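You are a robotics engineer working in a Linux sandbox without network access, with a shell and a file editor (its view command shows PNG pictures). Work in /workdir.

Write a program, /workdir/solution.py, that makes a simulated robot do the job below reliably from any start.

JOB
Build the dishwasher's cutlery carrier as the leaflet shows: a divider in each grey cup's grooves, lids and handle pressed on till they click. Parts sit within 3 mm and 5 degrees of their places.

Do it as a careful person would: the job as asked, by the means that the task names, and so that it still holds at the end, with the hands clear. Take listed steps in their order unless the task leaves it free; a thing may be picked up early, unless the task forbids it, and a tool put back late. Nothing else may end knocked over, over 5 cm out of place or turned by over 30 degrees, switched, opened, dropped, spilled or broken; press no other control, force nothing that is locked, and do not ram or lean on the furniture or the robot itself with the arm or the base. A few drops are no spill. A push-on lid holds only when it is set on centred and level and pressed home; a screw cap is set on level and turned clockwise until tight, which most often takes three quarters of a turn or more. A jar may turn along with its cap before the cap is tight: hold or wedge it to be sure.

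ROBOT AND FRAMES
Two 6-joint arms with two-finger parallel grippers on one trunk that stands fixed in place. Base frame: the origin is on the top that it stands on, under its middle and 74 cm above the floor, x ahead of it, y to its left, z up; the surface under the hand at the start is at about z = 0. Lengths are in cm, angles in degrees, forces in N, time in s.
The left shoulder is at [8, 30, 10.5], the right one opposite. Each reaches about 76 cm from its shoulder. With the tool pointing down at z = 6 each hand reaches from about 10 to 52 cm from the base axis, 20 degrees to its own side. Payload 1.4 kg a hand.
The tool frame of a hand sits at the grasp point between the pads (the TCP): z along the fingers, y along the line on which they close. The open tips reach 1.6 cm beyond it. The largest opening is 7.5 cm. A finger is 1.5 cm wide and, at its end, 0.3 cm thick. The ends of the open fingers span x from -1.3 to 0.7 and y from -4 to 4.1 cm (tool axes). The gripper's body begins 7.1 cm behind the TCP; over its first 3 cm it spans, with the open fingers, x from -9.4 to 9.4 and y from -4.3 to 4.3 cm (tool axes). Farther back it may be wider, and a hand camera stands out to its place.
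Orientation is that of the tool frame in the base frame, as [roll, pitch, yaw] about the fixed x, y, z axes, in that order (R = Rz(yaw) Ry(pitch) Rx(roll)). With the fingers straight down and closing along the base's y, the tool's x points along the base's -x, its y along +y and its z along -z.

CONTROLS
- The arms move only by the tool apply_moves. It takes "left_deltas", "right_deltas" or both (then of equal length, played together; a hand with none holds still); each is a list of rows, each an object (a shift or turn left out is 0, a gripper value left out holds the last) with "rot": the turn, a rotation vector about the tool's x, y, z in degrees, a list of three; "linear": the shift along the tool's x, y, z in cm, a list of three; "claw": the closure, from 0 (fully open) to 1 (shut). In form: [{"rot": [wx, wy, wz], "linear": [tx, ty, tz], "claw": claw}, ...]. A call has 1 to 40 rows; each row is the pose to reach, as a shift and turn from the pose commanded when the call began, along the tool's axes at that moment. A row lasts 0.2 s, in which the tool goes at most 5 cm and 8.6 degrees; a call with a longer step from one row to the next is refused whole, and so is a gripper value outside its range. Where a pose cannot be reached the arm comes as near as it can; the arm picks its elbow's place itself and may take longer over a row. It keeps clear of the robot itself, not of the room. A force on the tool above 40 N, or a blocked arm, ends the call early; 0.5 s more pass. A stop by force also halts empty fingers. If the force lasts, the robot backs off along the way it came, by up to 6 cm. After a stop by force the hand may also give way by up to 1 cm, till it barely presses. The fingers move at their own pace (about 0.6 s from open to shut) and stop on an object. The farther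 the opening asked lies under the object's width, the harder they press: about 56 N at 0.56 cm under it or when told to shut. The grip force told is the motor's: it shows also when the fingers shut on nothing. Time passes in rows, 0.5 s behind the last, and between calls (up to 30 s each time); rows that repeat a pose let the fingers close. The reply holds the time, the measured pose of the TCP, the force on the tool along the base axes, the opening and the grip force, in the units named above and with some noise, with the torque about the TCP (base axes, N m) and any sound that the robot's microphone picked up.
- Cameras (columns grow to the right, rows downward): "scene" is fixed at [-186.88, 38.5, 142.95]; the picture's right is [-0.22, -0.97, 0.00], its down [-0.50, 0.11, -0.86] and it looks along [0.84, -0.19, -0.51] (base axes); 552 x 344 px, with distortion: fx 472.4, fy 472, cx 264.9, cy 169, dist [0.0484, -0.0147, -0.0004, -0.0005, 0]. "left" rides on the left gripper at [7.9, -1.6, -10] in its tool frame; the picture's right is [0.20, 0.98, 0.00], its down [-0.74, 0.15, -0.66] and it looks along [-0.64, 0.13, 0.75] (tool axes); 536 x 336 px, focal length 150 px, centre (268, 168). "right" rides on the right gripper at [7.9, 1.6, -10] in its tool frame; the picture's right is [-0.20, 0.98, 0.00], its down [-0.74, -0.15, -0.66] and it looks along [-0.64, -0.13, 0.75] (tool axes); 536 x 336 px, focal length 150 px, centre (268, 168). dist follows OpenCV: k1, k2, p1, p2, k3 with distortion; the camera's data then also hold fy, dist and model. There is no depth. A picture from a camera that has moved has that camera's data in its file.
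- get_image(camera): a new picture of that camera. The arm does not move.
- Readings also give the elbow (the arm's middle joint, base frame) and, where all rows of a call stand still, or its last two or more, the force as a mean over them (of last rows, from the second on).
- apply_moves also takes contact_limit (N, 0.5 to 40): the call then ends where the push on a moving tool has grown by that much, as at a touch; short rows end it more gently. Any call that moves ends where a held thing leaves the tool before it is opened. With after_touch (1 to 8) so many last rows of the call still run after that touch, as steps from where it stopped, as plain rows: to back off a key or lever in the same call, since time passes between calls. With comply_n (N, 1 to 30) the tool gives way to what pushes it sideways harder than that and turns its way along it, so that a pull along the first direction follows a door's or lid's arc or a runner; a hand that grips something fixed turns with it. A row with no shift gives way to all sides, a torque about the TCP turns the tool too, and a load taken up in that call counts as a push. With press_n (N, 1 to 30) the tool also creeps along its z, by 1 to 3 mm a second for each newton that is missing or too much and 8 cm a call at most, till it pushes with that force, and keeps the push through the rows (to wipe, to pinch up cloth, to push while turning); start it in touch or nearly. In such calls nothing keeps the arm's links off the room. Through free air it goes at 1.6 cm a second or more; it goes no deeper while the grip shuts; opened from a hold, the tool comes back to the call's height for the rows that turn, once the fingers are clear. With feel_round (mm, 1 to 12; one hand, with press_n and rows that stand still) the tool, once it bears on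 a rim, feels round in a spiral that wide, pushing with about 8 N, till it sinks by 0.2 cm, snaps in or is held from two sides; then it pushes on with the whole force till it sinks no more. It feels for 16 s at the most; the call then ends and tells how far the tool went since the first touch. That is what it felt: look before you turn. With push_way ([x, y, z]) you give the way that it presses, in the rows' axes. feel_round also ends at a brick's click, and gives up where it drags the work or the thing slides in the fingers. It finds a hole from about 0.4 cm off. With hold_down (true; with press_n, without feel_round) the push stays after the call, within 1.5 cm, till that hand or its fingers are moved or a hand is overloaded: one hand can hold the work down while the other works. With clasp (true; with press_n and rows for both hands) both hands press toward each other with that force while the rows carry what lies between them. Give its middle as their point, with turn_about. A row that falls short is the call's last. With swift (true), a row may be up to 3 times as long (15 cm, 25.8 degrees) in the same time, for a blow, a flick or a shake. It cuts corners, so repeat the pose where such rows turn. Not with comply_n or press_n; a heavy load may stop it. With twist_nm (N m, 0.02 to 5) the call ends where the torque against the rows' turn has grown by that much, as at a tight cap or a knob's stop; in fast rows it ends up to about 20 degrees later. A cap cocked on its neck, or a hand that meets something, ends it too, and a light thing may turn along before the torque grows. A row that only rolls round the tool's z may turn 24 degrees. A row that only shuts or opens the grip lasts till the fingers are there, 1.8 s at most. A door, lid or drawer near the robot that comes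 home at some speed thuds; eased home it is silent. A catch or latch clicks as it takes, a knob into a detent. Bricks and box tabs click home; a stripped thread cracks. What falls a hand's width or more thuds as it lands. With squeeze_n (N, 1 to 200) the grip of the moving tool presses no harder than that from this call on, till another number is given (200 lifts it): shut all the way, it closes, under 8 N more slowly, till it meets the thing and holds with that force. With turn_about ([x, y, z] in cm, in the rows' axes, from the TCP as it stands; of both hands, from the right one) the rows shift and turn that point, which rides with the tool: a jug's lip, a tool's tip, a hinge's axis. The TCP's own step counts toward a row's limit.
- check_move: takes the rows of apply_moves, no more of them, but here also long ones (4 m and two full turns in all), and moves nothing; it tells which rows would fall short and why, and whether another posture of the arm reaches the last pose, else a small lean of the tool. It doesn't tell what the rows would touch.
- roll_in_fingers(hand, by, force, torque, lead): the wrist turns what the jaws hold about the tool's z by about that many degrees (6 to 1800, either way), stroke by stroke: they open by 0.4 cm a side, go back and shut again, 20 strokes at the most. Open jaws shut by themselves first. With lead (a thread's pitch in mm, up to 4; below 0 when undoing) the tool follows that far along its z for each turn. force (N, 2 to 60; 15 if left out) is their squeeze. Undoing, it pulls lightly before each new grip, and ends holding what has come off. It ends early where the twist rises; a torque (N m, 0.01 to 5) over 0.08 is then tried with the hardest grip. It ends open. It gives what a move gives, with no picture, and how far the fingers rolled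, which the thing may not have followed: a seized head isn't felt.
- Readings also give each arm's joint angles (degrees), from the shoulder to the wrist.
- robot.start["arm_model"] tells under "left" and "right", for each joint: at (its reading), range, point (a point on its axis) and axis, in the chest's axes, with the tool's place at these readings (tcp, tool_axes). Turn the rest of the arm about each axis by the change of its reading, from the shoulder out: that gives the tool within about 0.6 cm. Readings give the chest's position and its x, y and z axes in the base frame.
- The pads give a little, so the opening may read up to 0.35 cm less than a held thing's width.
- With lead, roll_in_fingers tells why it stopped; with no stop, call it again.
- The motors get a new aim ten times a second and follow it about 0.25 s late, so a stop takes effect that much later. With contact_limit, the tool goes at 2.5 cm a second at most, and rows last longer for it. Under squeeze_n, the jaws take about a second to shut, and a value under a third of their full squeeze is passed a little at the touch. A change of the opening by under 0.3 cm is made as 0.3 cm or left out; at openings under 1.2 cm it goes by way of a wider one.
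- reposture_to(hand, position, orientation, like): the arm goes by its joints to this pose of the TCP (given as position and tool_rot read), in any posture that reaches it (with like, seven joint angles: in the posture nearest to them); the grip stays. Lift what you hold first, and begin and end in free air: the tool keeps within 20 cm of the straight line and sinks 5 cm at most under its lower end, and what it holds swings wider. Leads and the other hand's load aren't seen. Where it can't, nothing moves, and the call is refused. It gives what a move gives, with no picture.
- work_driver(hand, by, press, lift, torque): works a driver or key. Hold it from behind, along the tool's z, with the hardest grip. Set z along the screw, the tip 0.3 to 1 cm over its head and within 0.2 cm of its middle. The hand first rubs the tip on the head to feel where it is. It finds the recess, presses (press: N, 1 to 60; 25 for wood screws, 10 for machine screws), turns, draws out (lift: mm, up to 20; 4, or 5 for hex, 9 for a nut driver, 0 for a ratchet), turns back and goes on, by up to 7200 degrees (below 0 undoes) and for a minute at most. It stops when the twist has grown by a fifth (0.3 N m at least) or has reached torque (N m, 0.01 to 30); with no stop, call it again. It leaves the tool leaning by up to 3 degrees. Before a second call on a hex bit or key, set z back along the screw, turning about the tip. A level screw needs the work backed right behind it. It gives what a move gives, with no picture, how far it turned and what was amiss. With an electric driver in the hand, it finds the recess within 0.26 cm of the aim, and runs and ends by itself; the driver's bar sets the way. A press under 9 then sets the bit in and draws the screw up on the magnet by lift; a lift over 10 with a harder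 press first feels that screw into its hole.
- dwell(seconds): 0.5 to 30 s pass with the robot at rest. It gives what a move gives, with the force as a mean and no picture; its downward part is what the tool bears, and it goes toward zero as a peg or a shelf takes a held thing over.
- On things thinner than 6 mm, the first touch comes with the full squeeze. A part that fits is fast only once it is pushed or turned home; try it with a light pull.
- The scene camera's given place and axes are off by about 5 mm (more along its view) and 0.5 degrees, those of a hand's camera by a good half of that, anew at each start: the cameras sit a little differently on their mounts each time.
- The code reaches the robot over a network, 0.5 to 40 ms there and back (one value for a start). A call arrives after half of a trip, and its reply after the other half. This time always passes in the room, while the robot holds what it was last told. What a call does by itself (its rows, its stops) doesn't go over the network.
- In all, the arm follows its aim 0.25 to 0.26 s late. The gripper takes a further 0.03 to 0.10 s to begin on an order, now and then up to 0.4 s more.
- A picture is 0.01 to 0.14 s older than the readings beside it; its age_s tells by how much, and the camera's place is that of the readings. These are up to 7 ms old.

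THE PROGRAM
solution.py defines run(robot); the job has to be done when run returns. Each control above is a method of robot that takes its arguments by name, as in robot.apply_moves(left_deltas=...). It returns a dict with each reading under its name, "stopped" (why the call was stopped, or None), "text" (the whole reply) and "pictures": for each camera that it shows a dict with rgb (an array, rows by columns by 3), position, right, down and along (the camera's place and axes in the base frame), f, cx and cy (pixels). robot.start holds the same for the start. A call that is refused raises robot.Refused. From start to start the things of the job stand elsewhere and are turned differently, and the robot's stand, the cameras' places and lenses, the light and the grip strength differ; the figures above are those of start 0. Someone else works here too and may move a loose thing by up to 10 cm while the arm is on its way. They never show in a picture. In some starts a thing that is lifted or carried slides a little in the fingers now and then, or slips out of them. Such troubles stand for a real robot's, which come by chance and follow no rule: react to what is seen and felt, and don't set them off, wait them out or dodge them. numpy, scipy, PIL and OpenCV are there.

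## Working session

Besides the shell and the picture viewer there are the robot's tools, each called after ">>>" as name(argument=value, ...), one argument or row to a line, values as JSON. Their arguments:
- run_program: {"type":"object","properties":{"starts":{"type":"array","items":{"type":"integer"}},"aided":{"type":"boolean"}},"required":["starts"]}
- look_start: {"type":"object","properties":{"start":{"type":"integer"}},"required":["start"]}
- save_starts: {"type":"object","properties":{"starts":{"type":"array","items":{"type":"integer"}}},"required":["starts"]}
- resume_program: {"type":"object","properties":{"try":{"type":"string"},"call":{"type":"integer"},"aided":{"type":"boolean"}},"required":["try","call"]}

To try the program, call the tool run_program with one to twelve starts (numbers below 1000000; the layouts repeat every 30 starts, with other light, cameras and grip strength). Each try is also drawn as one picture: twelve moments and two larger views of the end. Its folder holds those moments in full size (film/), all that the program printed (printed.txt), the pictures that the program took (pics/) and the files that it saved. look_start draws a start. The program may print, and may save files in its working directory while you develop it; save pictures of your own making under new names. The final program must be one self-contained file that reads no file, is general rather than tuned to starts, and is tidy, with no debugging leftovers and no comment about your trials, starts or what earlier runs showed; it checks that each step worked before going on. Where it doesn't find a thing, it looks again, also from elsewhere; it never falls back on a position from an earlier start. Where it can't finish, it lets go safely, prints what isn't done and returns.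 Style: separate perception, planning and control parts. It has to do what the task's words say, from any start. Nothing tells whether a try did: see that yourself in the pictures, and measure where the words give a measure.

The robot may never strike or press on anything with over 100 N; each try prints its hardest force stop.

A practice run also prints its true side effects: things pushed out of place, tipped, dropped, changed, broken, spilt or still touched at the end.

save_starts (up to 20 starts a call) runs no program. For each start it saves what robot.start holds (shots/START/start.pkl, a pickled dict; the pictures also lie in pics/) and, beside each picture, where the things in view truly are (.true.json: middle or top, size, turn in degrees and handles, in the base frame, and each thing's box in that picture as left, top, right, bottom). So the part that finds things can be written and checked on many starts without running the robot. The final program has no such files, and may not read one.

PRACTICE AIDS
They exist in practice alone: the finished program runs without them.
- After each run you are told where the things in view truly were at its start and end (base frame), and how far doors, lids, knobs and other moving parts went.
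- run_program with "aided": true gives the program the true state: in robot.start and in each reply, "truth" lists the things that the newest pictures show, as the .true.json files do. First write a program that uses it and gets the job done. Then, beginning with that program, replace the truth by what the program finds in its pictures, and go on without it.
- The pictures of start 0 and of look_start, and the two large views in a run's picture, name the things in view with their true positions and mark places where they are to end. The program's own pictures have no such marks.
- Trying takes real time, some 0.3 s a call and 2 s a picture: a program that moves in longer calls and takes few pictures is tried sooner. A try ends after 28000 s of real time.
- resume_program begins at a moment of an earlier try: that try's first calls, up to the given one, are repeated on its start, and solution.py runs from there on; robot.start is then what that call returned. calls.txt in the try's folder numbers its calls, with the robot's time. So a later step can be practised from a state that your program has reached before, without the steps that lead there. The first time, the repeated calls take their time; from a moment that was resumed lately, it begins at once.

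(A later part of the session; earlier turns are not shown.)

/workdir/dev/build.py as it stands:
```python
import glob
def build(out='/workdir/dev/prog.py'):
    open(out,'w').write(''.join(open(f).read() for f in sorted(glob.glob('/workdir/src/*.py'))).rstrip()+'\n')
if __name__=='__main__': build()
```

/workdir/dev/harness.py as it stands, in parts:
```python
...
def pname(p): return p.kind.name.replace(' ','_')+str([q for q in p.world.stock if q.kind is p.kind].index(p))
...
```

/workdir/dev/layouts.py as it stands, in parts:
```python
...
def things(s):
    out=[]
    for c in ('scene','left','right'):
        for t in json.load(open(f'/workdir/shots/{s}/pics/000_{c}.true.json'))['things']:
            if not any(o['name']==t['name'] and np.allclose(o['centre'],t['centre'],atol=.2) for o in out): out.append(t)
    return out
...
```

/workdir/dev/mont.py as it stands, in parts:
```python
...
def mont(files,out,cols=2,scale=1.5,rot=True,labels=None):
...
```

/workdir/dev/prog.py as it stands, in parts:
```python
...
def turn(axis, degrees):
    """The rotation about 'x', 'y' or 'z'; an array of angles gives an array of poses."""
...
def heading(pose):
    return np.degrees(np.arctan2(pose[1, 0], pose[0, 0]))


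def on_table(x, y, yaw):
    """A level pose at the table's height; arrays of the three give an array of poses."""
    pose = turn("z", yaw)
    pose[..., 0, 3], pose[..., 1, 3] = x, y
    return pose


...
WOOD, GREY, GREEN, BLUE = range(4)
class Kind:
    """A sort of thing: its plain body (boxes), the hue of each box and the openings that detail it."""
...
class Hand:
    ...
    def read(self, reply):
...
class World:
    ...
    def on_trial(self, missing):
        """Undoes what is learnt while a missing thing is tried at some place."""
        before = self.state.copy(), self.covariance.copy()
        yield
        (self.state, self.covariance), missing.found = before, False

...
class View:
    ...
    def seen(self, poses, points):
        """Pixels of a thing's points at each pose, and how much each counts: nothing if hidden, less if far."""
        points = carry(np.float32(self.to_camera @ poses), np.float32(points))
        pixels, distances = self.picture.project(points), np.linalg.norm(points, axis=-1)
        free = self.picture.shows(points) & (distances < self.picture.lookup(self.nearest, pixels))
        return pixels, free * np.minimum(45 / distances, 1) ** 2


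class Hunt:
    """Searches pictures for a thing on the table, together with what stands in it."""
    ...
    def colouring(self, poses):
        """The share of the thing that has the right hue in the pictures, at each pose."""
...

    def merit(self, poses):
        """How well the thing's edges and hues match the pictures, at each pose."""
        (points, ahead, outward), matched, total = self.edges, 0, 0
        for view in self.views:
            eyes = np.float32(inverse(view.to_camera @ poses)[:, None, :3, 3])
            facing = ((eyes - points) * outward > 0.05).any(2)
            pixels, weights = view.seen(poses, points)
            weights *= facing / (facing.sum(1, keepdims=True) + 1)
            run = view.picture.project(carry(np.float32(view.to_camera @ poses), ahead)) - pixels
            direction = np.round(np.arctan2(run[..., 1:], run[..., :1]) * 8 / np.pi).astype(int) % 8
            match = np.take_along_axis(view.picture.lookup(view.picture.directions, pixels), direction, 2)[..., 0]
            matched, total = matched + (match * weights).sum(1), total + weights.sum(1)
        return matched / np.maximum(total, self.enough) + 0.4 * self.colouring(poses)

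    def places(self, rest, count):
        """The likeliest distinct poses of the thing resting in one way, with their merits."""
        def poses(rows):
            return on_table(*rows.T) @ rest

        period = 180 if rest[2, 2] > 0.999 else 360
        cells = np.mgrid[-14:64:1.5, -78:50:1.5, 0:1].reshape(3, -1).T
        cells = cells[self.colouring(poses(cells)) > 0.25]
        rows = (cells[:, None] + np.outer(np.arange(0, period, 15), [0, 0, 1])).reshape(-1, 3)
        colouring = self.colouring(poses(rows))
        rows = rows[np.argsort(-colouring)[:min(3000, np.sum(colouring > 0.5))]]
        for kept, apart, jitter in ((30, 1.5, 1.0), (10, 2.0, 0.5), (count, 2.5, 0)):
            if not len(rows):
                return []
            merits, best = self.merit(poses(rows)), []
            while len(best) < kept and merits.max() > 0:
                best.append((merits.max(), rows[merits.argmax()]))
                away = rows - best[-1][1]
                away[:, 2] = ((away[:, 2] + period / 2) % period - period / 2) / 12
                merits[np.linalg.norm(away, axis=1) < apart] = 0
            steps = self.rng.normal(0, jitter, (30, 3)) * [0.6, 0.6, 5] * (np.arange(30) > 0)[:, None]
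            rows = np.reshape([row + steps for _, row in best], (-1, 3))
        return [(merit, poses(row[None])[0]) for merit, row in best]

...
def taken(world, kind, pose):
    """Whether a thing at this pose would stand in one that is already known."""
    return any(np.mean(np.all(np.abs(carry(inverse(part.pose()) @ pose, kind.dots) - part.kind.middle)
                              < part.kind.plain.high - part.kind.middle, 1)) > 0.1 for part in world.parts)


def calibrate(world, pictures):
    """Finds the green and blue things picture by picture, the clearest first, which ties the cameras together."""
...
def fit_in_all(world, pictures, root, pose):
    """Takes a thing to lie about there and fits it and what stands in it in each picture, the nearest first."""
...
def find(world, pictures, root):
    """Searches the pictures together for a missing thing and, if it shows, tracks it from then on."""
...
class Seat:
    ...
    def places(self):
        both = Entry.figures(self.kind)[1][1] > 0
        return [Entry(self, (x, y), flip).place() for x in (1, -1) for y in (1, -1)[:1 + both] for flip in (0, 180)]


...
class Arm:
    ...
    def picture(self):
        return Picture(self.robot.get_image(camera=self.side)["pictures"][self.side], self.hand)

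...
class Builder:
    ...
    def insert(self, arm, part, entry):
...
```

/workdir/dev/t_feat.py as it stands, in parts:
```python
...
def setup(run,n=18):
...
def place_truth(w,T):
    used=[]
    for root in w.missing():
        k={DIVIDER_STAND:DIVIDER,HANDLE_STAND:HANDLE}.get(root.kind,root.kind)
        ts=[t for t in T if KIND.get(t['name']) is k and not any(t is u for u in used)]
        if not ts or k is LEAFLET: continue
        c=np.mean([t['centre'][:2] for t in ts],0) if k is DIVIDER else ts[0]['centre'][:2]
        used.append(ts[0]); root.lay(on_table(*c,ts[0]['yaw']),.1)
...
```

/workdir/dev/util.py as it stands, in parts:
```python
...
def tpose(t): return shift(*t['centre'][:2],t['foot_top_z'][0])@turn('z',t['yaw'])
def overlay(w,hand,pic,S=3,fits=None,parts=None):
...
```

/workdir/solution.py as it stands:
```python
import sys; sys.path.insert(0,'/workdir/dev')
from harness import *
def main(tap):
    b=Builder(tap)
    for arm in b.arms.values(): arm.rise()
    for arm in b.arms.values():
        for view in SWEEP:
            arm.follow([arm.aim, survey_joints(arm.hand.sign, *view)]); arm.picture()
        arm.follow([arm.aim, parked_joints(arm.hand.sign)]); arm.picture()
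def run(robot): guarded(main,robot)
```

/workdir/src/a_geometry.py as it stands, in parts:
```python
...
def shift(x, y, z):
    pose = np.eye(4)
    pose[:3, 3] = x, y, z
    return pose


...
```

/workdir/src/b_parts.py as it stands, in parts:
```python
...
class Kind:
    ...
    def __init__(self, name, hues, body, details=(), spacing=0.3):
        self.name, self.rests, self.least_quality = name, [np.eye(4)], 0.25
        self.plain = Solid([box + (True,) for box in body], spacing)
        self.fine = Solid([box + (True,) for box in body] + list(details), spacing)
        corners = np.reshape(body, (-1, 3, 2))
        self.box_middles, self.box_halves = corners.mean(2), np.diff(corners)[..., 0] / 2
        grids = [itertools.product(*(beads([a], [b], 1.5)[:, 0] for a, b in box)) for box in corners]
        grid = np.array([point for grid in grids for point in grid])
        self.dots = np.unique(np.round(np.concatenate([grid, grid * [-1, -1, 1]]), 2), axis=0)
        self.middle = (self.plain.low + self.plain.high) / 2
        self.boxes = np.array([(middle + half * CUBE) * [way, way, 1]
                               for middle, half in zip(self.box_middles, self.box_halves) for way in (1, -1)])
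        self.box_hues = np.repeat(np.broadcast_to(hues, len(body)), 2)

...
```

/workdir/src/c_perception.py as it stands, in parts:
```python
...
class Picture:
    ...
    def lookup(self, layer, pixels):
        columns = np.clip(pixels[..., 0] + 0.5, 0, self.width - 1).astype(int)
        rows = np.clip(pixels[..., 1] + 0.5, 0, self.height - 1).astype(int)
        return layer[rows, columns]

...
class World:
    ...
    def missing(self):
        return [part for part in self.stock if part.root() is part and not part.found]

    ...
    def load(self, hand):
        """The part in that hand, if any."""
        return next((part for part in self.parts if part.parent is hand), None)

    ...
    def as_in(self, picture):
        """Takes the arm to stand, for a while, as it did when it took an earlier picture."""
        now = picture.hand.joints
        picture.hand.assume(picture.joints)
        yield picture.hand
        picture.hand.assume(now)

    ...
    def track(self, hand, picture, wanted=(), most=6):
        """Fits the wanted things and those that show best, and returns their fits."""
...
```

```bash
cd /workdir && sed -i 's/name, \[np.eye(4)\], 0.25/name, [np.eye(4)], 0.2/' src/b_parts.py && python3 dev/build.py && cd dev && (timeout 560 python3 t_find.py 011_start1,011_start9,011_start12 > /tmp/a.txt 2>&1 & timeout 560 python3 t_find.py 011_start17,011_start22,011_start27 > /tmp/b.txt 2>&1; wait); cat /tmp/a.txt /tmp/b.txt
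```

```text
011_start1 9+64s 5  frame0:45,8,7 grey_cup0:48,50,6 grey_cup1:60,53,6 grey_cup2:54,8,7 divider_stand0:38,17,19 handle_stand0:47,40,12 leaflet0:24,14,13
    scores 7766777676644465 gauge [-0.71  0.14] MISSING []
011_start9 8+61s 5  frame0:56,32,50 grey_cup0:51,47,45 grey_cup1:53,6,6 grey_cup2:51,6,6 divider_stand0:44,24,11 handle_stand0:53,47 leaflet0:22,14,13
    scores 6555664677776766 gauge [-0.61 -0.21] MISSING []
011_start12 9+61s 5  frame0:58,36,31 grey_cup0:56,58,56 grey_cup1:63,59,22 grey_cup2:58 divider_stand0:45,23,24 handle_stand0:50,44,40 leaflet0:28,17,15
    scores 0886676777777877 gauge [-0.22  0.12] MISSING []
011_start17 7+62s 5  frame0:62,40,18 grey_cup0:51,60,60 grey_cup1:54,61,13 grey_cup2:64,13,9 divider_stand0:33,17,10 handle_stand0:53,29,15 leaflet0:29,17,14
    scores 7777777767766766 gauge [ 0.62 -0.15] MISSING []
011_start22 8+59s 5  frame0:52,32,29 grey_cup0:59,51,13 grey_cup1:53,9,8 grey_cup2:12,9 divider_stand0:38,22,13 handle_stand0:37,28,26 leaflet0:30,17,15
    scores 0076666577777877 gauge [-0.71 -0.33] MISSING ['grey_cup2']
011_start27 10+62s 5  frame0:62,17,18 grey_cup0:66,23,23 grey_cup1:65,22,24 grey_cup2:46,22,26 divider_stand0:23,21,12 handle_stand0:36,31,37 leaflet0:26,14,20
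    scores 7677766777767777 gauge [-0.68  0.12] leaflet0 [-4.64  1.01] -0 MISSING []
```

View /workdir/start0/pics/000_scene.png

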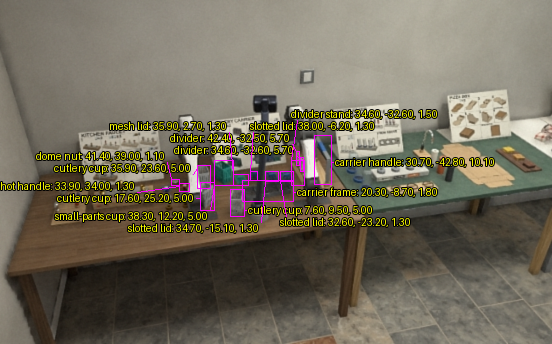

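```bash
cd /workdir/dev && cat > /tmp/t1.py <<'E'
import sys; sys.path.insert(0,'/workdir/dev')
from t_find import *
for s in (22,27):
    for t in things(s): 
        if t['name'] in KIND: print(s,t['name'],np.array(t['centre']),t['yaw'])
b,w,pics,T=setup('011_start22'); place_truth(w,T)
ims=[]
for p in pics[:8]+pics[9:17]:
    with w.as_in(p) as h:
        w.track(h,p); ims.append(overlay(w,h,p,1))
mont(ims,'/workdir/dev/m.png',3,1,rot=False,labels=[str(i) for i in range(16)])
E
python3 /tmp/t1.py
```

```text
22 carrier frame [ 23.3 -30.6   1.8] -99.0
22 cutlery cup [21.6 -8.1  5. ] -85.0
22 divider [ 25.  -52.8   5.7] 2.0
22 cutlery cup [39.7  3.6  5. ] -171.0
22 divider [ 32.8 -52.5   5.7] 2.0
22 cutlery cup [21.5  4.1  5. ] -77.0
22 divider [ 40.6 -52.2   5.7] 2.0
22 small-parts cup [37.3 -8.2  5. ] -66.0
22 slotted lid [ 36.8 -44.1   1.3] -87.0
22 slotted lid [ 41.9 -25.2   1.3] -87.0
22 slotted lid [ 45.2 -34.2   1.3] -111.0
22 mesh lid [ 41.6 -17.3   1.3] -87.0
22 carrier handle [ 39.6 -63.7  10.1] -10.0
27 carrier frame [ 21.7 -19.9   1.8] 95.0
27 cutlery cup [15.7  2.9  5. ] -30.0
27 divider [ 14.4 -40.    5.7] 0.0
27 cutlery cup [54.9 11.7  5. ] 12.0
27 divider [ 22.2 -40.    5.7] 0.0
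27 cutlery cup [28.6 19.   5. ] 76.0
27 divider [ 30.  -40.    5.7] 0.0
27 small-parts cup [33.3  6.7  5. ] -88.0
27 slotted lid [ 36.1 -30.5   1.3] -84.0
27 slotted lid [ 36.2 -11.1   1.3] -92.0
27 slotted lid [ 36.3 -20.9   1.3] -89.0
27 mesh lid [34.1 -2.7  1.3] -84.0
27 carrier handle [ 26.7 -50.   10.1] -4.0
```

View /workdir/dev/m.png

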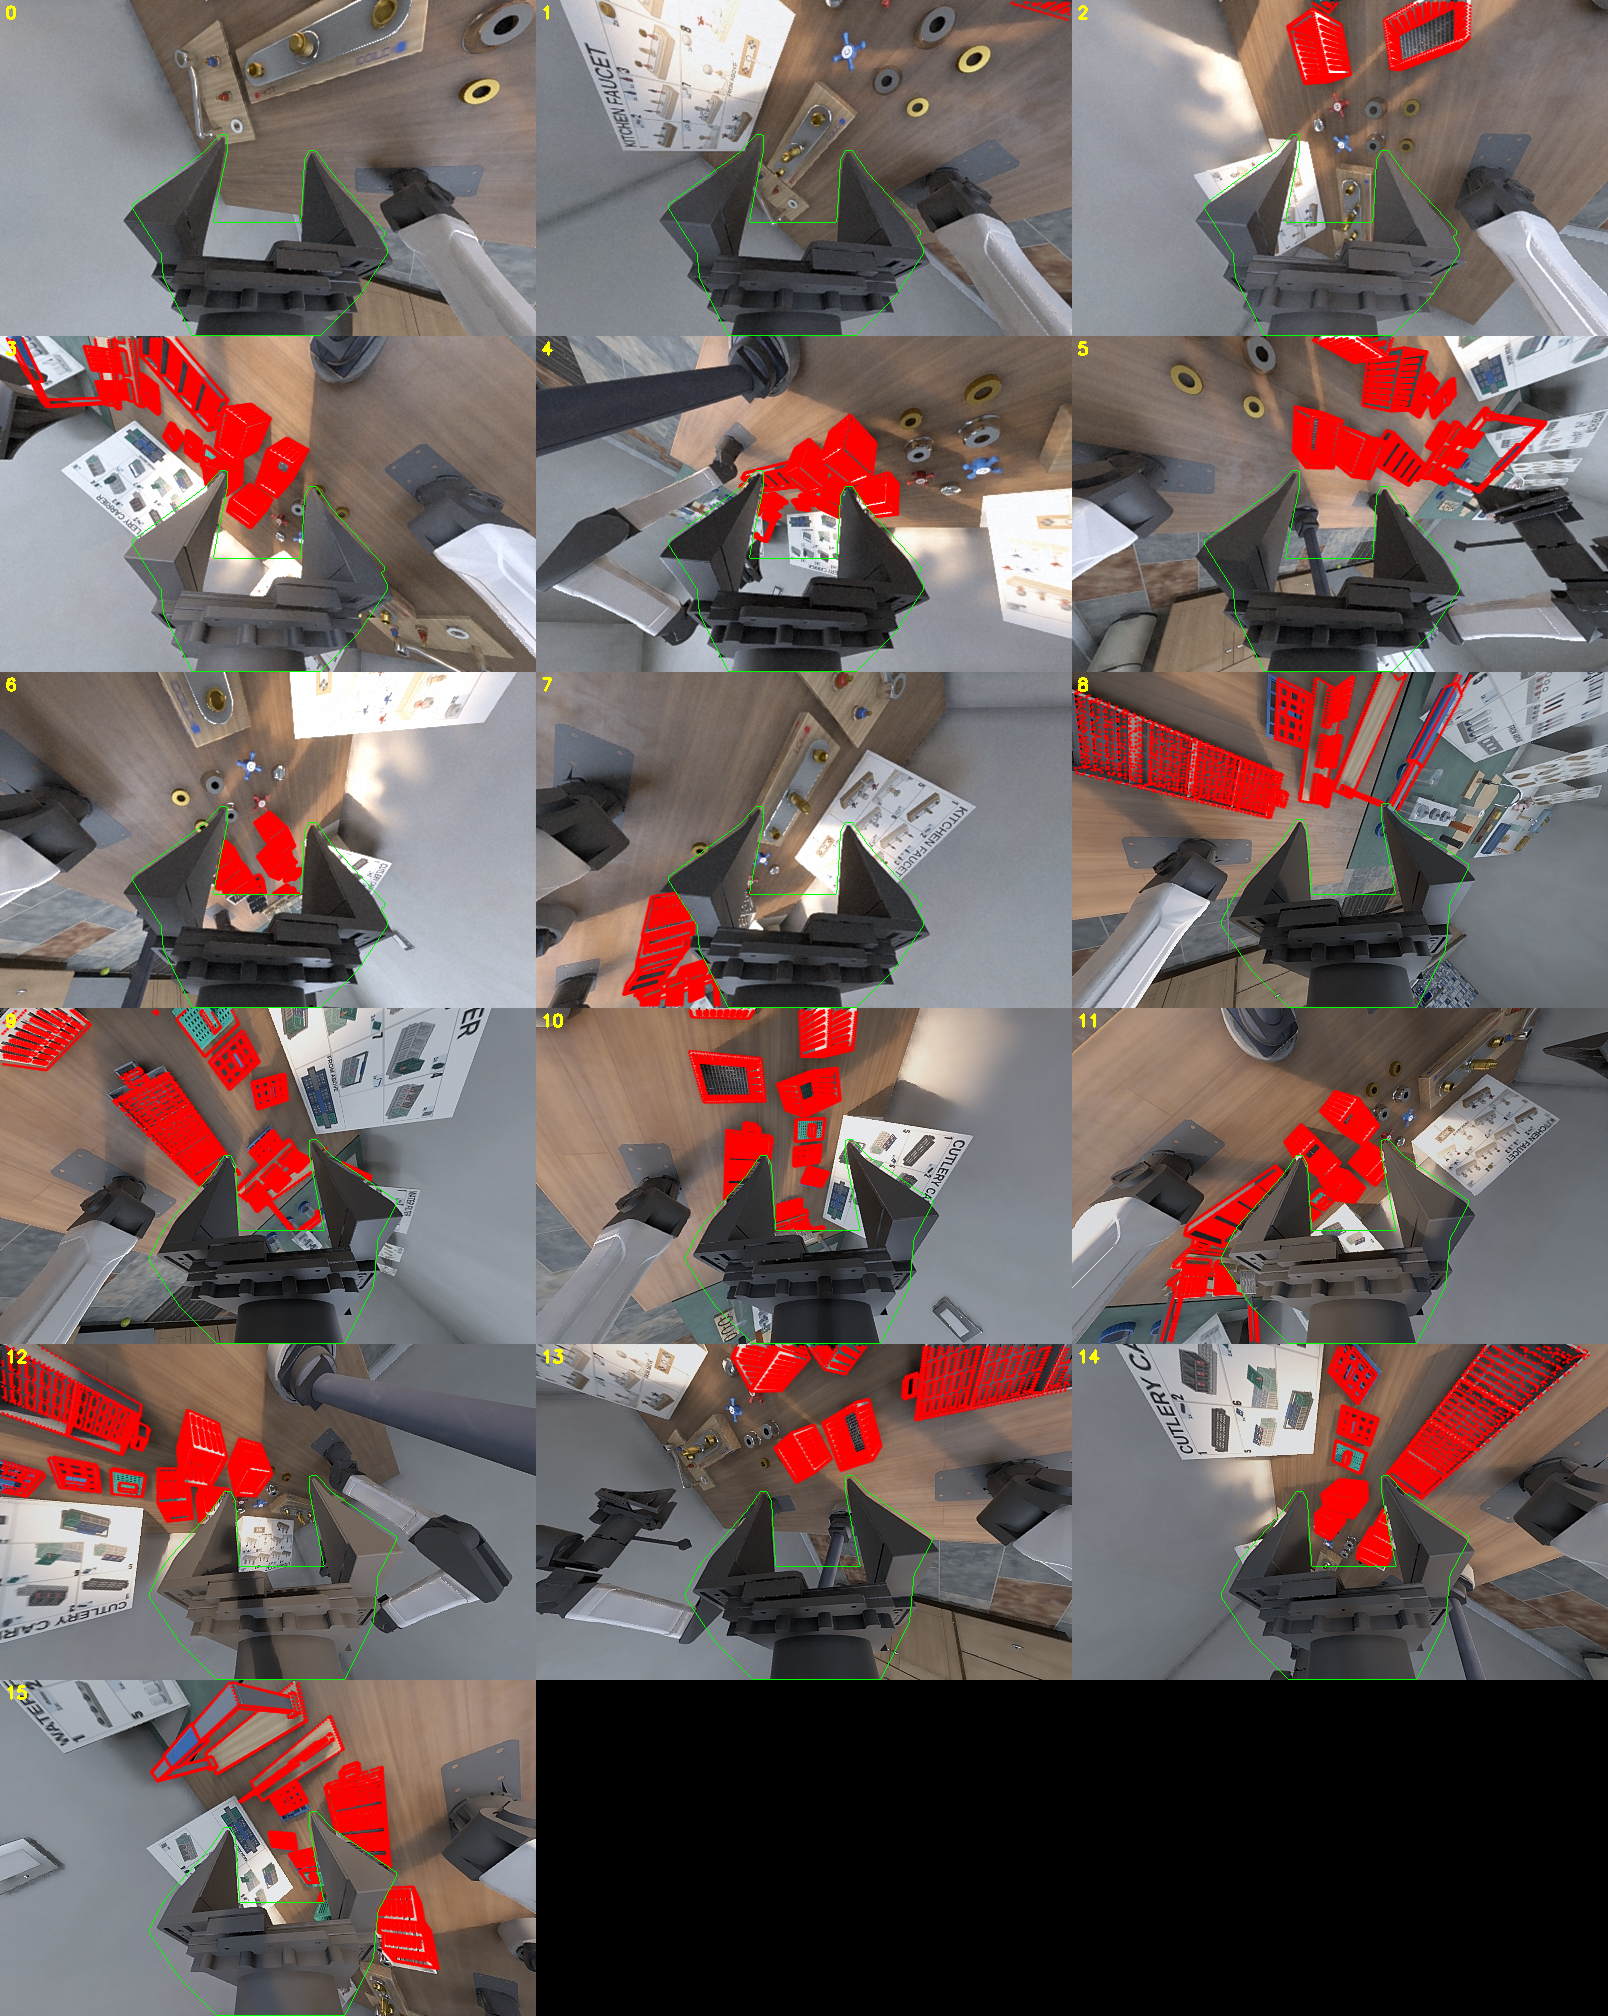

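```bash
cd /workdir/dev && cat > /tmp/t2.py <<'E'
import sys; sys.path.insert(0,'/workdir/dev')
from t_find import *
b,w,pics,T=setup('011_start22'); pics=pics[:8]+pics[9:17]
calibrate(w,pics)
for root in w.missing()[:3]: find(w,pics,root); print(pname(root),root.pose()[:2,3])
root=[p for p in w.missing() if p.kind is GREY_CUP][0]
hunt=Hunt(w,pics,root)
for t in T:
    if t['name']=='cutlery cup':
        pose=shift(-.7,-.3,0)@tpose(t); print(t['centre'],hunt.colouring(pose[None]),hunt.merit(pose[None]),taken(w,GREY_CUP,pose))
        for i,v in enumerate(hunt.views):
            px,wt=v.seen(pose[None],hunt.probes); print('  ',i,'%.2f %.2f'%(wt.mean(),(wt*(v.picture.lookup(v.picture.hues,px)==GREY)).sum()/(wt.sum()+1e-9)),end='')
        print()
print([(m,p[:2,3]) for m,p in hunt.places(np.eye(4),6)])
cols=np.uint8([[60,110,170],[160,160,160],[0,200,0],[255,0,0]])
ims=[]
for i in (2,3,10,13): ims+=[np.uint8(pics[i].rgb[...,::-1]).copy(),cols[pics[i].hues]]
mont(ims,'/workdir/dev/m.png',2,1,rot=False)
E
python3 /tmp/t2.py
```

```text
frame0 [ 22.64 -30.98]
grey_cup0 [21.05 -8.41]
grey_cup1 [39.08  3.21]
[21.6, -8.1, 5.0] [0.03] [0.5] True
   0 0.00 0.00   1 0.00 0.00   2 0.00 0.00   3 0.00 0.00   4 0.00 0.00   5 0.00 0.00   6 0.00 0.00   7 0.00 0.00   8 0.00 0.00   9 0.00 0.00   10 0.08 1.00   11 0.00 0.00   12 0.00 0.00   13 0.00 0.00   14 0.00 0.00   15 0.00 0.00
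[39.7, 3.6, 5.0] [0.] [0.14] True
   0 0.00 0.00   1 0.00 0.00   2 0.00 0.00   3 0.00 0.00   4 0.00 0.00   5 0.00 0.00   6 0.00 0.00   7 0.00 0.00   8 0.00 0.00   9 0.00 0.00   10 0.00 0.00   11 0.00 0.00   12 0.00 0.00   13 0.00 0.00   14 0.00 0.00   15 0.00 0.00
[21.5, 4.1, 5.0] [0.78] [0.85] False
   0 0.00 0.00   1 0.00 0.00   2 0.92 0.91   3 1.00 1.00   4 1.00 0.88   5 1.00 0.88   6 0.38 1.00   7 0.41 0.94   8 0.00 0.00   9 0.00 0.00   10 0.04 0.00   11 1.00 1.00   12 0.99 1.00   13 1.00 0.12   14 0.38 0.08   15 0.19 0.00
[(np.float64(0.6541064757221577), array([ 56.14, -39.1 ])), (np.float64(0.6513492156551912), array([ 60.45, -40.54])), (np.float64(0.626593121302802), array([ 23.61, -26.83])), (np.float64(0.6221491410070945), array([ 24.25, -33.01])), (np.float64(0.6218148361500162), array([ 56.02, -18.13])), (np.float64(0.6209031723570908), array([ 57.42, -34.68]))]
```

View /workdir/dev/m.png

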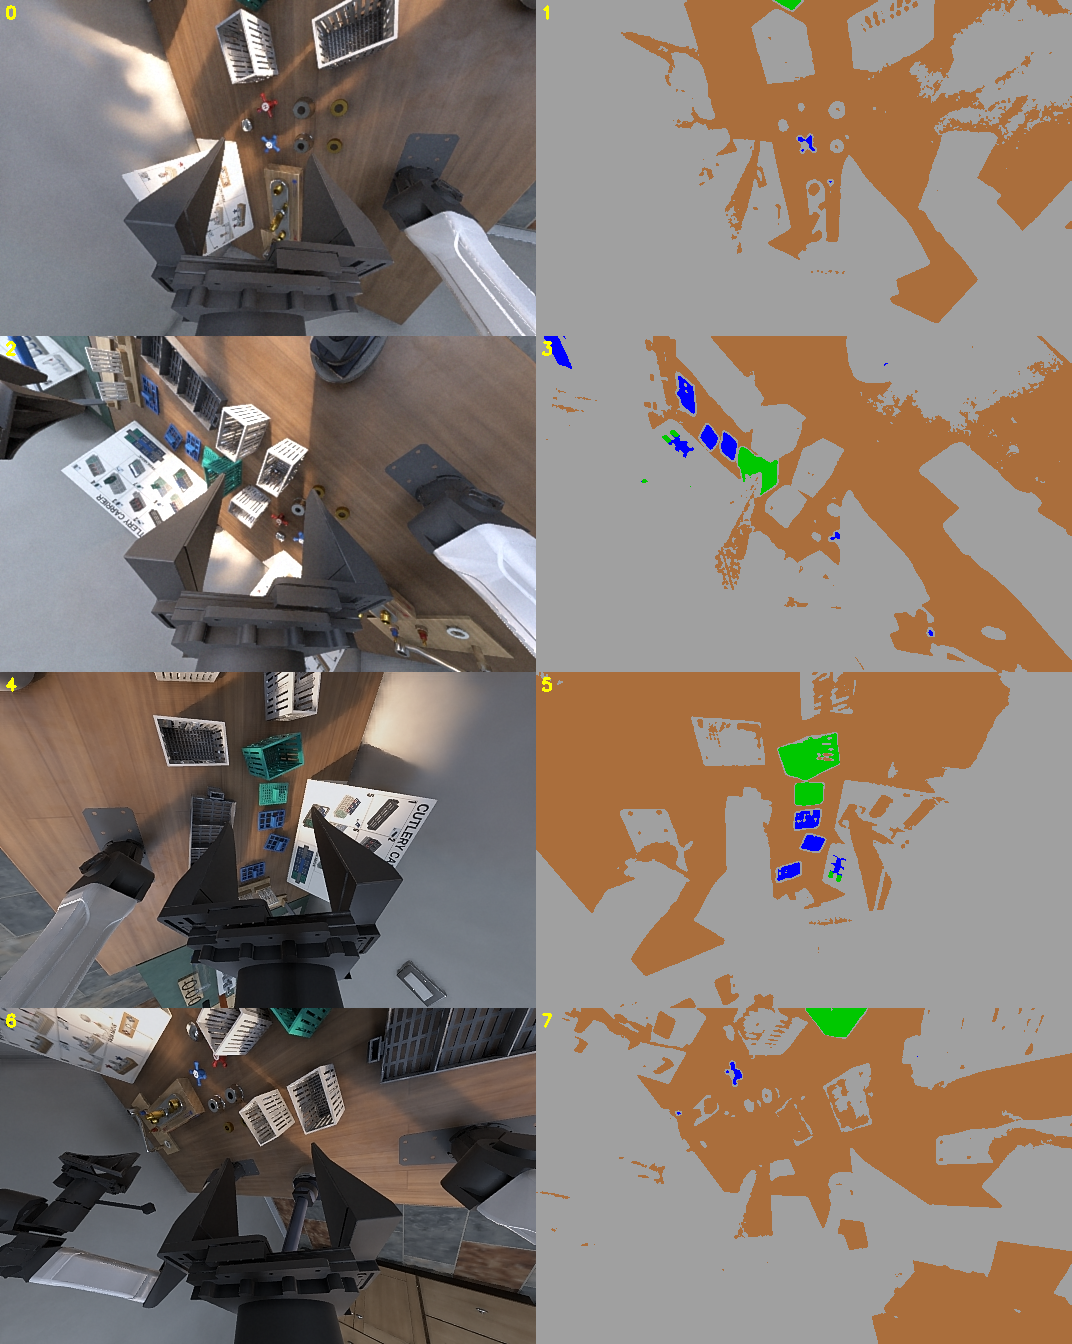

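```bash
cd /workdir && python3 - <<'E'
import re
p='src/d_search.py'; s=open(p).read()
s=s.replace('''    def merit(self, poses):
        """How well the thing's edges and hues match the pictures, at each pose."""
        (points, ahead, outward), matched, total = self.edges, 0, 0
''','''    def outline(self, poses, samples=150):
        """How well the thing's edges match the pictures, at each pose."""
        (points, ahead, outward), matched, total = self.edges[:, :samples], 0, 0
''')
s=s.replace('''        return matched / np.maximum(total, self.enough) + 0.4 * self.colouring(poses)
''','''        return matched / np.maximum(total, self.enough)

    def merit(self, poses):
        return self.outline(poses) + 0.4 * self.colouring(poses)
''')
s=s.replace('''        colouring = self.colouring(poses(rows))
        rows = rows[np.argsort(-colouring)[:min(3000, np.sum(colouring > 0.5))]]
''','''        colouring = self.colouring(poses(rows))
        rows, colouring = rows[colouring > 0.45], colouring[colouring > 0.45]
        rows = rows[np.argsort(-self.outline(poses(rows), 24) - 0.2 * colouring)[:1200]]
''')
open(p,'w').write(s)
E
python3 dev/build.py; cd dev; cat > /tmp/t3.py <<'E'
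import sys; sys.path.insert(0,'/workdir/dev')
from t_find import *
import prog
run=sys.argv[1]
b,w,pics,T=setup(run); pics=pics[:8]+pics[9:17]; place_truth(w,T)
for _ in range(2):
  for p in pics:
    with w.as_in(p) as h: w.track(h,p)
root=w.missing()[-1]; print([t for t in T if 'leaflet' in t['name']][:1])
find(w,pics,root); P0=root.pose(); print(P0[:3,3],heading(P0)); root.found=False
for tilt in (24,28,32,36):
  r=''
  for slant in (28,29,30,31,32):
    root.kind=Kind('leaflet',GREY,[(-21,21,-.1,.1,0,slant)],spacing=1.)
    best=(0,)
    for back in (0,2,4):
      with w.on_trial(root):
        f=fit_in_all(w,pics,root,on_table(P0[0,3]-back,P0[1,3],heading(P0))@turn('x',tilt)); sz=np.array([x.size for x in f]); best=max(best,(sz@[x.score for x in f]/sz.sum(),root.pose()[0,3]))
    r+='  %.2f@%.1f'%best
  print(tilt,r,flush=True)
E
python3 /tmp/t3.py 011_start27 > /tmp/a.txt & python3 /tmp/t3.py 011_start12 > /tmp/b.txt; wait; cat /tmp/a.txt /tmp/b.txt
```

```text
[{'name': 'carrier leaflet', 'centre': [55.5, -17.2, 13.3], 'size': [42.0, 19.3, 26.5], 'yaw': -96.0, 'tilt': 0, 'foot_top_z': [0.0, 26.5]}]
[ 46.8  -16.86  -0.03] 84.42118415103032
24   0.67@46.9  0.67@46.4  0.76@46.4  0.74@47.8  0.60@41.6
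28   0.79@46.4  0.76@46.2  0.86@46.0  0.82@47.2  0.66@46.3
32   0.79@45.6  0.80@45.2  0.89@45.1  0.84@46.4  0.76@47.1
36   0.69@45.8  0.68@45.9  0.76@44.8  0.78@44.8  0.72@46.4
[]
[ 54.18 -30.71   0.  ] 92.60664440763239
24   0.73@54.4  0.73@53.0  0.79@54.5  0.69@55.1  0.56@49.2
28   0.76@53.3  0.77@52.7  0.88@53.1  0.85@54.7  0.65@49.5
32   0.79@52.7  0.80@52.3  0.90@52.2  0.85@53.4  0.79@54.9
36   0.75@53.0  0.73@52.0  0.76@52.0  0.80@52.5  0.79@53.9
```

```bash
cd /workdir && ls runs/010_start2 && grep -v "^   #" runs/010_start2/trace.txt | cut -c1-260 | tail -75; cat runs/010_start2/solution.py
```

```text
calls.txt
film
film.png
log.pkl
pics
printed.txt
solution.py
trace.txt
  pic8 #21 t=33.6 r jump 0.02 0.14  others 0.58 0.26 0.35 0.51 0.30 0.58
[38.0 #22] grey cup left pitch 17 cost 1.86 [1 1]
  pic9 #24 t=41.5 l jump 0.19 0.30  grey_cup0:0.75/310/0.97 e=[-0.08 -0.03 -0.01] -0.1 tilt 0.0/0 others 0.80 0.83 0.79 0.66 0.87
  pic10 #26 t=43.3 l jump 0.07 0.10  grey_cup0:0.73/343/0.96 e=[-0.08 -0.03 -0.01] -0.1 tilt 0.0/0 others 0.81 0.73 0.81 0.62 0.87
[46.9 #28] width 0.22
  pic11 #30 t=48.6 l jump 0.14 0.23  grey_cup0:0.73/409/0.79 e=[ 0.02  0.02 -0.07] -0.1 tilt 0.6/1 others 0.80 0.82 0.82 0.81 0.77
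  pic12 #32 t=51.8 l jump 0.21 0.29  grey_cup0:0.73/403/0.79 e=[-0.04 -0.03  0.04] -0.4 tilt 9.2/9 frame0:0.79/376/0.36 BAD e=[-0.03  0.13 -0.01] 0.2 tilt 0.0/0 others 0.83 0.00 0.81 0.77
  pic13 #34 t=53.4 l jump 0.06 0.17  grey_cup0:0.73/399/0.79 e=[-0.04  0.01 -0.05] 0.3 tilt 9.4/9 frame0:0.79/380/0.39 e=[-0.03  0.11  0.  ] 0.2 tilt 0.0/0 others 0.87 0.00 0.77 0.78
  pic14 #37 t=58.8 l jump 0.12 0.16  grey_cup0:0.73/400/0.75 e=[ 0.08 -0.12 -0.1 ] -0.1 tilt 0.3/0 frame0:0.80/377/0.48 e=[ 0.07 -0.07 -0.  ] 0.2 tilt 0.0/0 others 0.88 0.00 0.77 0.76
[58.8 #37] entered? [-0.03  0.01  1.65]
  pic15 #39 t=60.5 l jump 0.07 0.11  grey_cup0:0.72/400/0.73 e=[ 0.15 -0.   -0.04] 0.0 tilt 0.1/0 frame0:0.79/414/0.51 e=[ 0.06 -0.07 -0.  ] 0.2 tilt 0.0/0 others 0.91 0.00 0.76 0.75
[60.5 #39] left to go [-0.05  0.01  0.01]
  pic16 #42 t=63.5 l jump 0.05 0.05  grey_cup0:0.75/319/0.88 e=[ 0.15 -0.03 -0.05] 0.1 tilt 0.1/0 others 0.80 0.87 0.77 0.78 0.76
[63.5 #42] divider right pitch 17 cost 2.08 [-1  1]
  pic17 #45 t=70.2 r jump 0.27 0.43  divider2:0.60/76/0.75 e=[-0.23  0.01 -0.08] 1.1 tilt 0.3/0 others 0.60 0.69 0.51 0.68 0.63
  pic18 #47 t=71.8 r jump 0.09 0.32  divider2:0.56/84/0.75 e=[-0.21  0.02 -0.08] 1.2 tilt 0.1/0 others 0.58 0.68 0.51 0.70 0.63
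[75.4 #49] width 0.22
  pic19 #51 t=77.2 r jump 0.12 0.27  divider2:0.61/75/0.64 e=[-0.22  0.04 -0.08] 0.5 tilt 0.3/0 others 0.60 0.70 0.42 0.56 0.60
  pic20 #53 t=81.2 r jump 0.41 0.33  divider2:0.50/77/0.65 e=[ 0.12 -0.14  0.17] 0.0 tilt 11.4/11 grey_cup0:0.63/314/0.84 e=[ 0.12 -0.02 -0.05] 0.2 tilt 0.1/0 others 0.50 0.42 0.57 0.58
  pic21 #55 t=82.7 r jump 0.08 0.20  divider2:0.50/82/0.66 e=[ 0.15 -0.17  0.05] 0.5 tilt 11.7/12 grey_cup0:0.64/327/0.84 e=[ 0.12 -0.02 -0.05] 0.2 tilt 0.1/0 others 0.44 0.44 0.58 0.60
  pic22 #58 t=87.9 r jump 0.09 0.29  divider2:0.52/78/0.62 e=[ 0.14 -0.19  0.08] 0.6 tilt 0.4/0 grey_cup0:0.58/257/0.83 e=[ 0.11 -0.03 -0.05] 0.3 tilt 0.1/0 others 0.61 0.46 0.56 0.57
[87.9 #58] entered? [-0.03  0.09  8.78]
  pic23 #60 t=89.8 r jump 0.02 0.12  divider2:0.50/71/0.55 e=[ 0.08 -0.2   0.16] 0.4 tilt 0.1/0 grey_cup0:0.59/271/0.83 e=[ 0.1  -0.03 -0.05] 0.3 tilt 0.1/0 others 0.62 0.46 0.58 0.58
[89.8 #60] groove? [-0.07  0.01  7.46]
  pic24 #62 t=94.0 r jump 0.21 0.35  divider2:0.00/0/0.00 BAD e=[ 0.02 -0.18  0.24] 0.4 tilt 0.3/0 grey_cup0:0.54/382/0.72 e=[ 0.01 -0.23 -0.05] 0.3 tilt 0.1/0 others 0.61 0.62 0.50 0.53
[94.0 #62] left to go [ 0.05 -0.03  0.24]
  pic25 #65 t=97.6 r jump 0.11 0.26  divider2:0.65/28/0.33 e=[ 0.04 -0.12 -0.09] 0.5 tilt 0.2/0 others 0.64 0.59 0.61 0.44 0.56
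[97.6 #65] slotted lid right pitch 17 cost 2.12 [1 1]
  pic26 #67 t=101.0 r jump 0.41 0.09  slotted_lid1:0.64/328/1.00 SHIFTED e=[ 0.03  0.04 -0.02] 0.1 tilt 0.0/0 others 0.55 0.63 0.47 0.55 0.67
  pic27 #69 t=102.7 r jump 0.04 0.14  slotted_lid1:0.60/336/0.94 e=[ 0.06  0.04 -0.01] 0.1 tilt 0.0/0 others 0.55 0.62 0.57 0.00 0.63
[105.8 #71] width 1.12
  pic28 #73 t=107.5 r jump 0.06 0.11  slotted_lid1:0.64/337/0.73 e=[ 0.04 -0.04  0.06] 0.2 tilt 0.4/0 others 0.55 0.63 0.57 0.00 0.70
  pic29 #75 t=110.8 r jump 0.22 0.30  slotted_lid1:0.66/369/0.72 e=[ 0.05  0.04 -0.14] 0.5 tilt 7.9/8 grey_cup0:0.51/230/0.49 e=[ 0.09 -0.07 -0.01] 0.4 tilt 0.2/0 others 0.65 0.46 0.63 0.45
  pic30 #77 t=111.8 r jump 0.12 0.33  slotted_lid1:0.66/360/0.72 e=[ 0.14 -0.05 -0.12] -0.3 tilt 8.2/8 grey_cup0:0.58/247/0.40 e=[ 0.09 -0.07 -0.01] 0.4 tilt 0.2/0 others 0.65 0.00 0.64 0.46
  pic31 #80 t=117.0 r jump 0.03 0.15  slotted_lid1:0.65/303/0.72 e=[ 0.11 -0.05 -0.1 ] 0.5 tilt 0.5/1 grey_cup0:0.69/355/0.25 e=[ 0.09 -0.07 -0.01] -0.6 tilt 0.2/0 others 0.63 0.00 0.60 0.49
[117.0 #80] entered? [ 0.05 -0.03  0.11]
[120.0 #82] press 6 [0.02 0.02 0.06] [-0.8 -0.1  5.2] [-0.04  1.03  1.16  0.58 -0.03  0.  ]
  pic32 #83 t=120.0 r jump 0.04 0.15  slotted_lid1:0.66/341/0.72 e=[ 0.11 -0.05 -0.12] 0.6 tilt 0.6/1 grey_cup0:0.68/348/0.25 e=[ 0.09 -0.07 -0.  ] -0.6 tilt 0.2/0 others 0.62 0.00 0.60 0.49
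[123.0 #85] press 12 [0.07 0.08 0.01] [ 1.  -0.1 12.3] [-0.19  2.13  2.23  1.32  0.08 -0.04]
  pic33 #86 t=123.0 r jump 0.07 0.17  slotted_lid1:0.64/313/0.56 e=[ 0.07 -0.04 -0.16] 0.6 tilt 0.4/1 grey_cup0:0.65/359/0.25 e=[ 0.09 -0.07 -0.  ] -0.6 tilt 0.2/0 others 0.60 0.00 0.62 0.47
[125.7 #88] press 17 [ 0.05  0.05 -0.02] [-0.2 -1.1 17. ] [-0.21  3.13  3.03  2.05  0.14  0.03]
  pic34 #89 t=125.7 r jump 0.05 0.11  slotted_lid1:0.63/313/0.56 e=[ 0.08 -0.04 -0.19] -0.4 tilt 0.4/1 grey_cup0:0.68/362/0.25 e=[ 0.09 -0.07 -0.  ] -0.6 tilt 0.2/0 others 0.62 0.00 0.59 0.46
[128.5 #91] press 22 [ 0.01  0.04 -0.13] [ 0.4  0.5 19.7] [-0.07  3.78  4.04  2.55  0.41  0.14]
  pic35 #92 t=128.5 r jump 0.09 0.21  slotted_lid1:0.65/313/0.56 e=[ 0.1  -0.01 -0.17] -0.3 tilt 0.4/0 grey_cup0:0.68/347/0.25 e=[ 0.09 -0.07  0.  ] -0.6 tilt 0.2/0 others 0.62 0.00 0.60 0.49
[131.3 #94] press 27 [-0.07  0.1  -0.4 ] [-0.5  1.  23.5] [-0.09  4.41  4.63  2.96  0.48  0.1 ]
  pic36 #95 t=131.3 r jump 0.05 0.12  slotted_lid1:0.65/310/0.53 e=[ 0.02 -0.13 -0.45] -0.3 tilt 0.6/0 grey_cup0:0.40/372/0.65 BAD e=[ 0.09 -0.07  0.  ] -0.6 tilt 0.2/0 others 0.29 0.00 0.56 0.41
[134.1 #97] press 32 [-0.07  0.13 -0.52] [-0.2  0.8 27.1] [-0.13  5.32  5.24  3.55  0.55  0.06]
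  pic37 #98 t=134.1 r jump 0.06 0.12  slotted_lid1:0.64/293/0.53 e=[-0.   -0.13 -0.58] -0.3 tilt 0.6/0 grey_cup0:0.41/382/0.64 BAD e=[ 0.09 -0.07  0.  ] -0.6 tilt 0.2/0 others 0.31 0.00 0.50 0.38
  pic38 #100 t=137.7 r jump 0.14 0.28  slotted_lid1:0.67/317/0.72 e=[0.15 0.1  0.03] 0.3 tilt 0.6/0 grey_cup0:0.56/362/0.40 e=[ 0.09 -0.07  0.  ] 0.4 tilt 0.2/0 others 0.39 0.00 0.39 0.48
  pic39 #103 t=140.7 r jump 0.22 0.34  slotted_lid1:0.62/330/0.96 e=[ 0.09 -0.07 -0.09] 0.2 tilt 0.1/0 others 0.64 0.74 0.00 0.62 0.42
[140.7 #103] handle right pitch 30 cost 3.28 [-1  1]
  pic40 #105 t=145.0 r jump 0.08 0.29  handle0:0.57/206/0.62 e=[-0.18  0.04 -0.06] -0.5 tilt 0.6/0 others 0.45 0.38 0.57 0.79 0.44
  pic41 #107 t=146.6 r jump 0.12 0.31  handle0:0.59/196/0.69 e=[-0.2   0.06 -0.06] -0.5 tilt 0.6/0 others 0.46 0.43 0.74 0.54 0.55
[150.4 #109] width 2.32
  pic42 #111 t=151.9 r jump 0.06 0.04  handle0:0.57/158/0.35 e=[-0.18  0.13 -0.07] -0.9 tilt 1.5/0 others 0.50 0.44 0.69 0.54 0.61
  pic43 #113 t=156.2 r jump 0.16 0.23  handle0:0.47/156/0.36 e=[ 0.03 -0.13 -0.24] -0.6 tilt 1.1/2 frame0:0.58/102/0.09 e=[ 0.03 -0.03  0.03] 0.3 tilt 0.1/0 others 0.69 0.57 0.00 0.39
  pic44 #116 t=158.2 r jump 0.01 0.10  handle0:0.49/150/0.34 e=[ 0.   -0.17 -0.22] -0.6 tilt 1.6/3 frame0:0.57/114/0.09 e=[ 0.03 -0.03  0.03] 0.3 tilt 0.1/0 others 0.71 0.55 0.00 0.40
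  pic45 #119 t=161.6 r jump 0.05 0.08  handle0:0.37/146/0.32 BAD e=[ 0.04  0.11 -0.27] 0.3 tilt 1.1/1 frame0:0.55/135/0.09 e=[ 0.03 -0.03  0.03] 0.3 tilt 0.1/0 others 0.73 0.55 0.00 0.42
[161.6 #119] entered? [ 0.22 -0.25  2.98]
  pic46 #121 t=163.4 r jump 0.08 0.20  handle0:0.38/148/0.33 BAD e=[ 0.07  0.41 -0.31] 0.4 tilt 3.5/2 frame0:0.56/103/0.09 e=[ 0.03 -0.03  0.03] 0.3 tilt 0.1/0 others 0.74 0.56 0.00 0.40
[163.4 #121] left to go [0.78 0.06 2.94]
Traceback (most recent call last):
  File "/workdir/dev/harness.py", line 83, in guarded
    try: f(tap)
         ~^^^^^
  File "solution.py", line 14, in main
    while not s.part: b.fill(s)
                      ~~~~~~^^^
  File "/workdir/dev/prog.py", line 1255, in fill
    self.insert(arm, step.part, step.place.entry)
    ~~~~~~~~~~~^^^^^^^^^^^^^^^^^^^^^^^^^^^^^^^^^^
  File "/workdir/dev/prog.py", line 1228, in insert
    raise Setback("blocked")
prog.Setback: blocked

import sys; sys.path.insert(0,'/workdir/dev')
from harness import *
CFG['calls']=1
def main(tap):
    b=Builder(tap); seed(b.world,startno())
    b.survey()
    b.next_seat(); frame,=b.world.all(FRAME)
    seat=b.seats[1]
    while not seat.part: b.fill(seat)
    snug = spread(0.03, 0.03, 0.02, 0.2, 0.2, 0.4)
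    for s in [Seat(DIVIDER, seat.part, shift(0, 0, CUP_FLOOR), CUP_HEIGHT - CUP_FLOOR, snug),Seat(BLUE_LID, seat.part, shift(0, 0, CUP_HEIGHT - LID_SKIRT_HEIGHT), LID_SKIRT_HEIGHT, snug),
        Seat(HANDLE, frame, shift(0, 0, FRAME_FLOOR), SOCKET_TOP - FRAME_FLOOR, spread(0.08, 0.08, 0.03, 1.5, 0.1, 0.3))]:
        b.seats.append(s)
        while not s.part: b.fill(s)
def run(robot): guarded(main,robot)
```

```bash
cd /workdir && grep -rh "out of reach\|itself\|other arm\|other hand" runs/*/trace.txt runs/*/printed.txt 2>/dev/null | cut -c1-330 | sort | uniq | head -12; grep -h "snap\|thud" runs/010_start2/trace.txt | cut -c1-250; python3 - <<'E'
import pickle
L=pickle.load(open('/workdir/runs/010_start2/log.pkl','rb')) if 0 else None
E
cd dev; python3 - <<'E'
from harness import *
L=pickle.load(open('/workdir/runs/010_start2/log.pkl','rb'))
for e in L:
    if e['kind']=='move' and 'snap' in e['rep']['text']: print(e['rep']['text']); print(e['rep'].keys())
E
```

```text
['left hand out of reach, approached as far as the arm can: row 17 (row 17: joint 4 at its end (1 is at the shoulder); short by 0.5 cm and 7.0 degrees)', 'head pan, tilt: [0.6, 55.1]']
['left hand out of reach, approached as far as the arm can: row 18 (row 18: the arm would meet the other arm; short by 2.0 cm and 6.0 degrees)', 'head pan, tilt: [0.6, 55.1]']
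['left hand out of reach, approached as far as the arm can: row 3 (row 3: the arm would meet the other arm; short by 0.5 cm and 1.0 degrees)']
['left hand out of reach, approached as far as the arm can: row 3 (row 3: the arm would meet the other arm; short by 1.1 cm and 2.0 degrees)']
['left hand out of reach, approached as far as the arm can: row 3 (row 3: the arm would meet the other arm; short by 1.6 cm and 3.0 degrees)']
['left hand out of reach, approached as far as the arm can: row 3 (row 3: the arm would meet the other arm; short by 2.1 cm and 4.0 degrees)', 'head pan, tilt: [0.6, 55.1]']
['left hand out of reach, approached as far as the arm can: row 5 (row 5: joint 4 at its end (1 is at the shoulder); short by 0.9 cm and 3.0 degrees)', 'head pan, tilt: [0.6, 55.1]']
['left hand out of reach, approached as far as the arm can: row 5 (row 5: the arm would meet the other arm; short by 0.9 cm and 0.0 degrees)']
['left hand out of reach, approached as far as the arm can: row 5 (row 5: the arm would meet the other arm; short by 1.0 cm and 0.0 degrees)', 'head pan, tilt: [0.6, 55.1]']
['left hand out of reach, approached as far as the arm can: row 5 (row 5: the arm would meet the other arm; short by 1.0 cm and 0.0 degrees)']
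['left hand out of reach, approached as far as the arm can: row 6 (row 6: joint 4 at its end (1 is at the shoulder); short by 0.9 cm and 3.0 degrees)']
['left hand out of reach, approached as far as the arm can: row 8 (row 8: joint 4 at its end (1 is at the shoulder); short by 0.3 cm and 3.0 degrees)', 'head pan, tilt: [0.6, 55.1]']
   #90 t=127.4 r rows=5 {} [25.06 -8.28 12.53] F [-0.7  0.3 19.9] w 1.12 heard: snap
t: 127.4
left_position: [24.06, 38.43, 25.97]
left_tool_rot: [179.9, 30.1, -155.0]
left_wrist_force: [-0.5, -0.1, 0.9]
left_wrist_torque: [0.0, 0.02, 0.0]
left_grip_width: 2.62
left_finger_force: 0.0
left_joint angles: [-25.0, -24.6, 0.0, 93.4, 81.1, 90.1, 0.0]
left_elbow: [-2.17, 26.2, 34.48]
right_position: [25.06, -8.28, 12.53]
right_tool_rot: [179.8, 17.6, -90.9]
right_wrist_force: [-0.7, 0.3, 19.9]
right_wrist_torque: [-0.17, -0.08, 0.0]
right_grip_width: 1.12
right_finger_force: 36.3
right_joint angles: [47.5, -1.4, 0.0, 105.1, 63.0, 78.3, -40.2]
right_elbow: [6.91, -29.0, 36.9]
right joints allow a turn about the tool's z of: [170.0, -80.0]
chest position: [0.0, -0.01, 10.5]
chest axes: [[1.0, 0.0, 0.0002], [0.0, 1.0, -0.0001], [-0.0002, 0.0001, 1.0]]
heard: snap
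dict_keys(['stopped', 'text', 't', 'left_position', 'left_tool_rot', 'left_wrist_force', 'left_wrist_torque', 'left_grip_width', 'left_finger_force', 'left_joint angles', 'left_elbow', 'right_position', 'right_tool_rot', 'right_wrist_force', 'right_wrist_torque', 'right_grip_width', 'right_finger_force', 'right_joint angles', 'right_elbow', "right joints allow a turn about the tool's z of", 'chest position', 'chest axes', 'heard', 'truth'])
```

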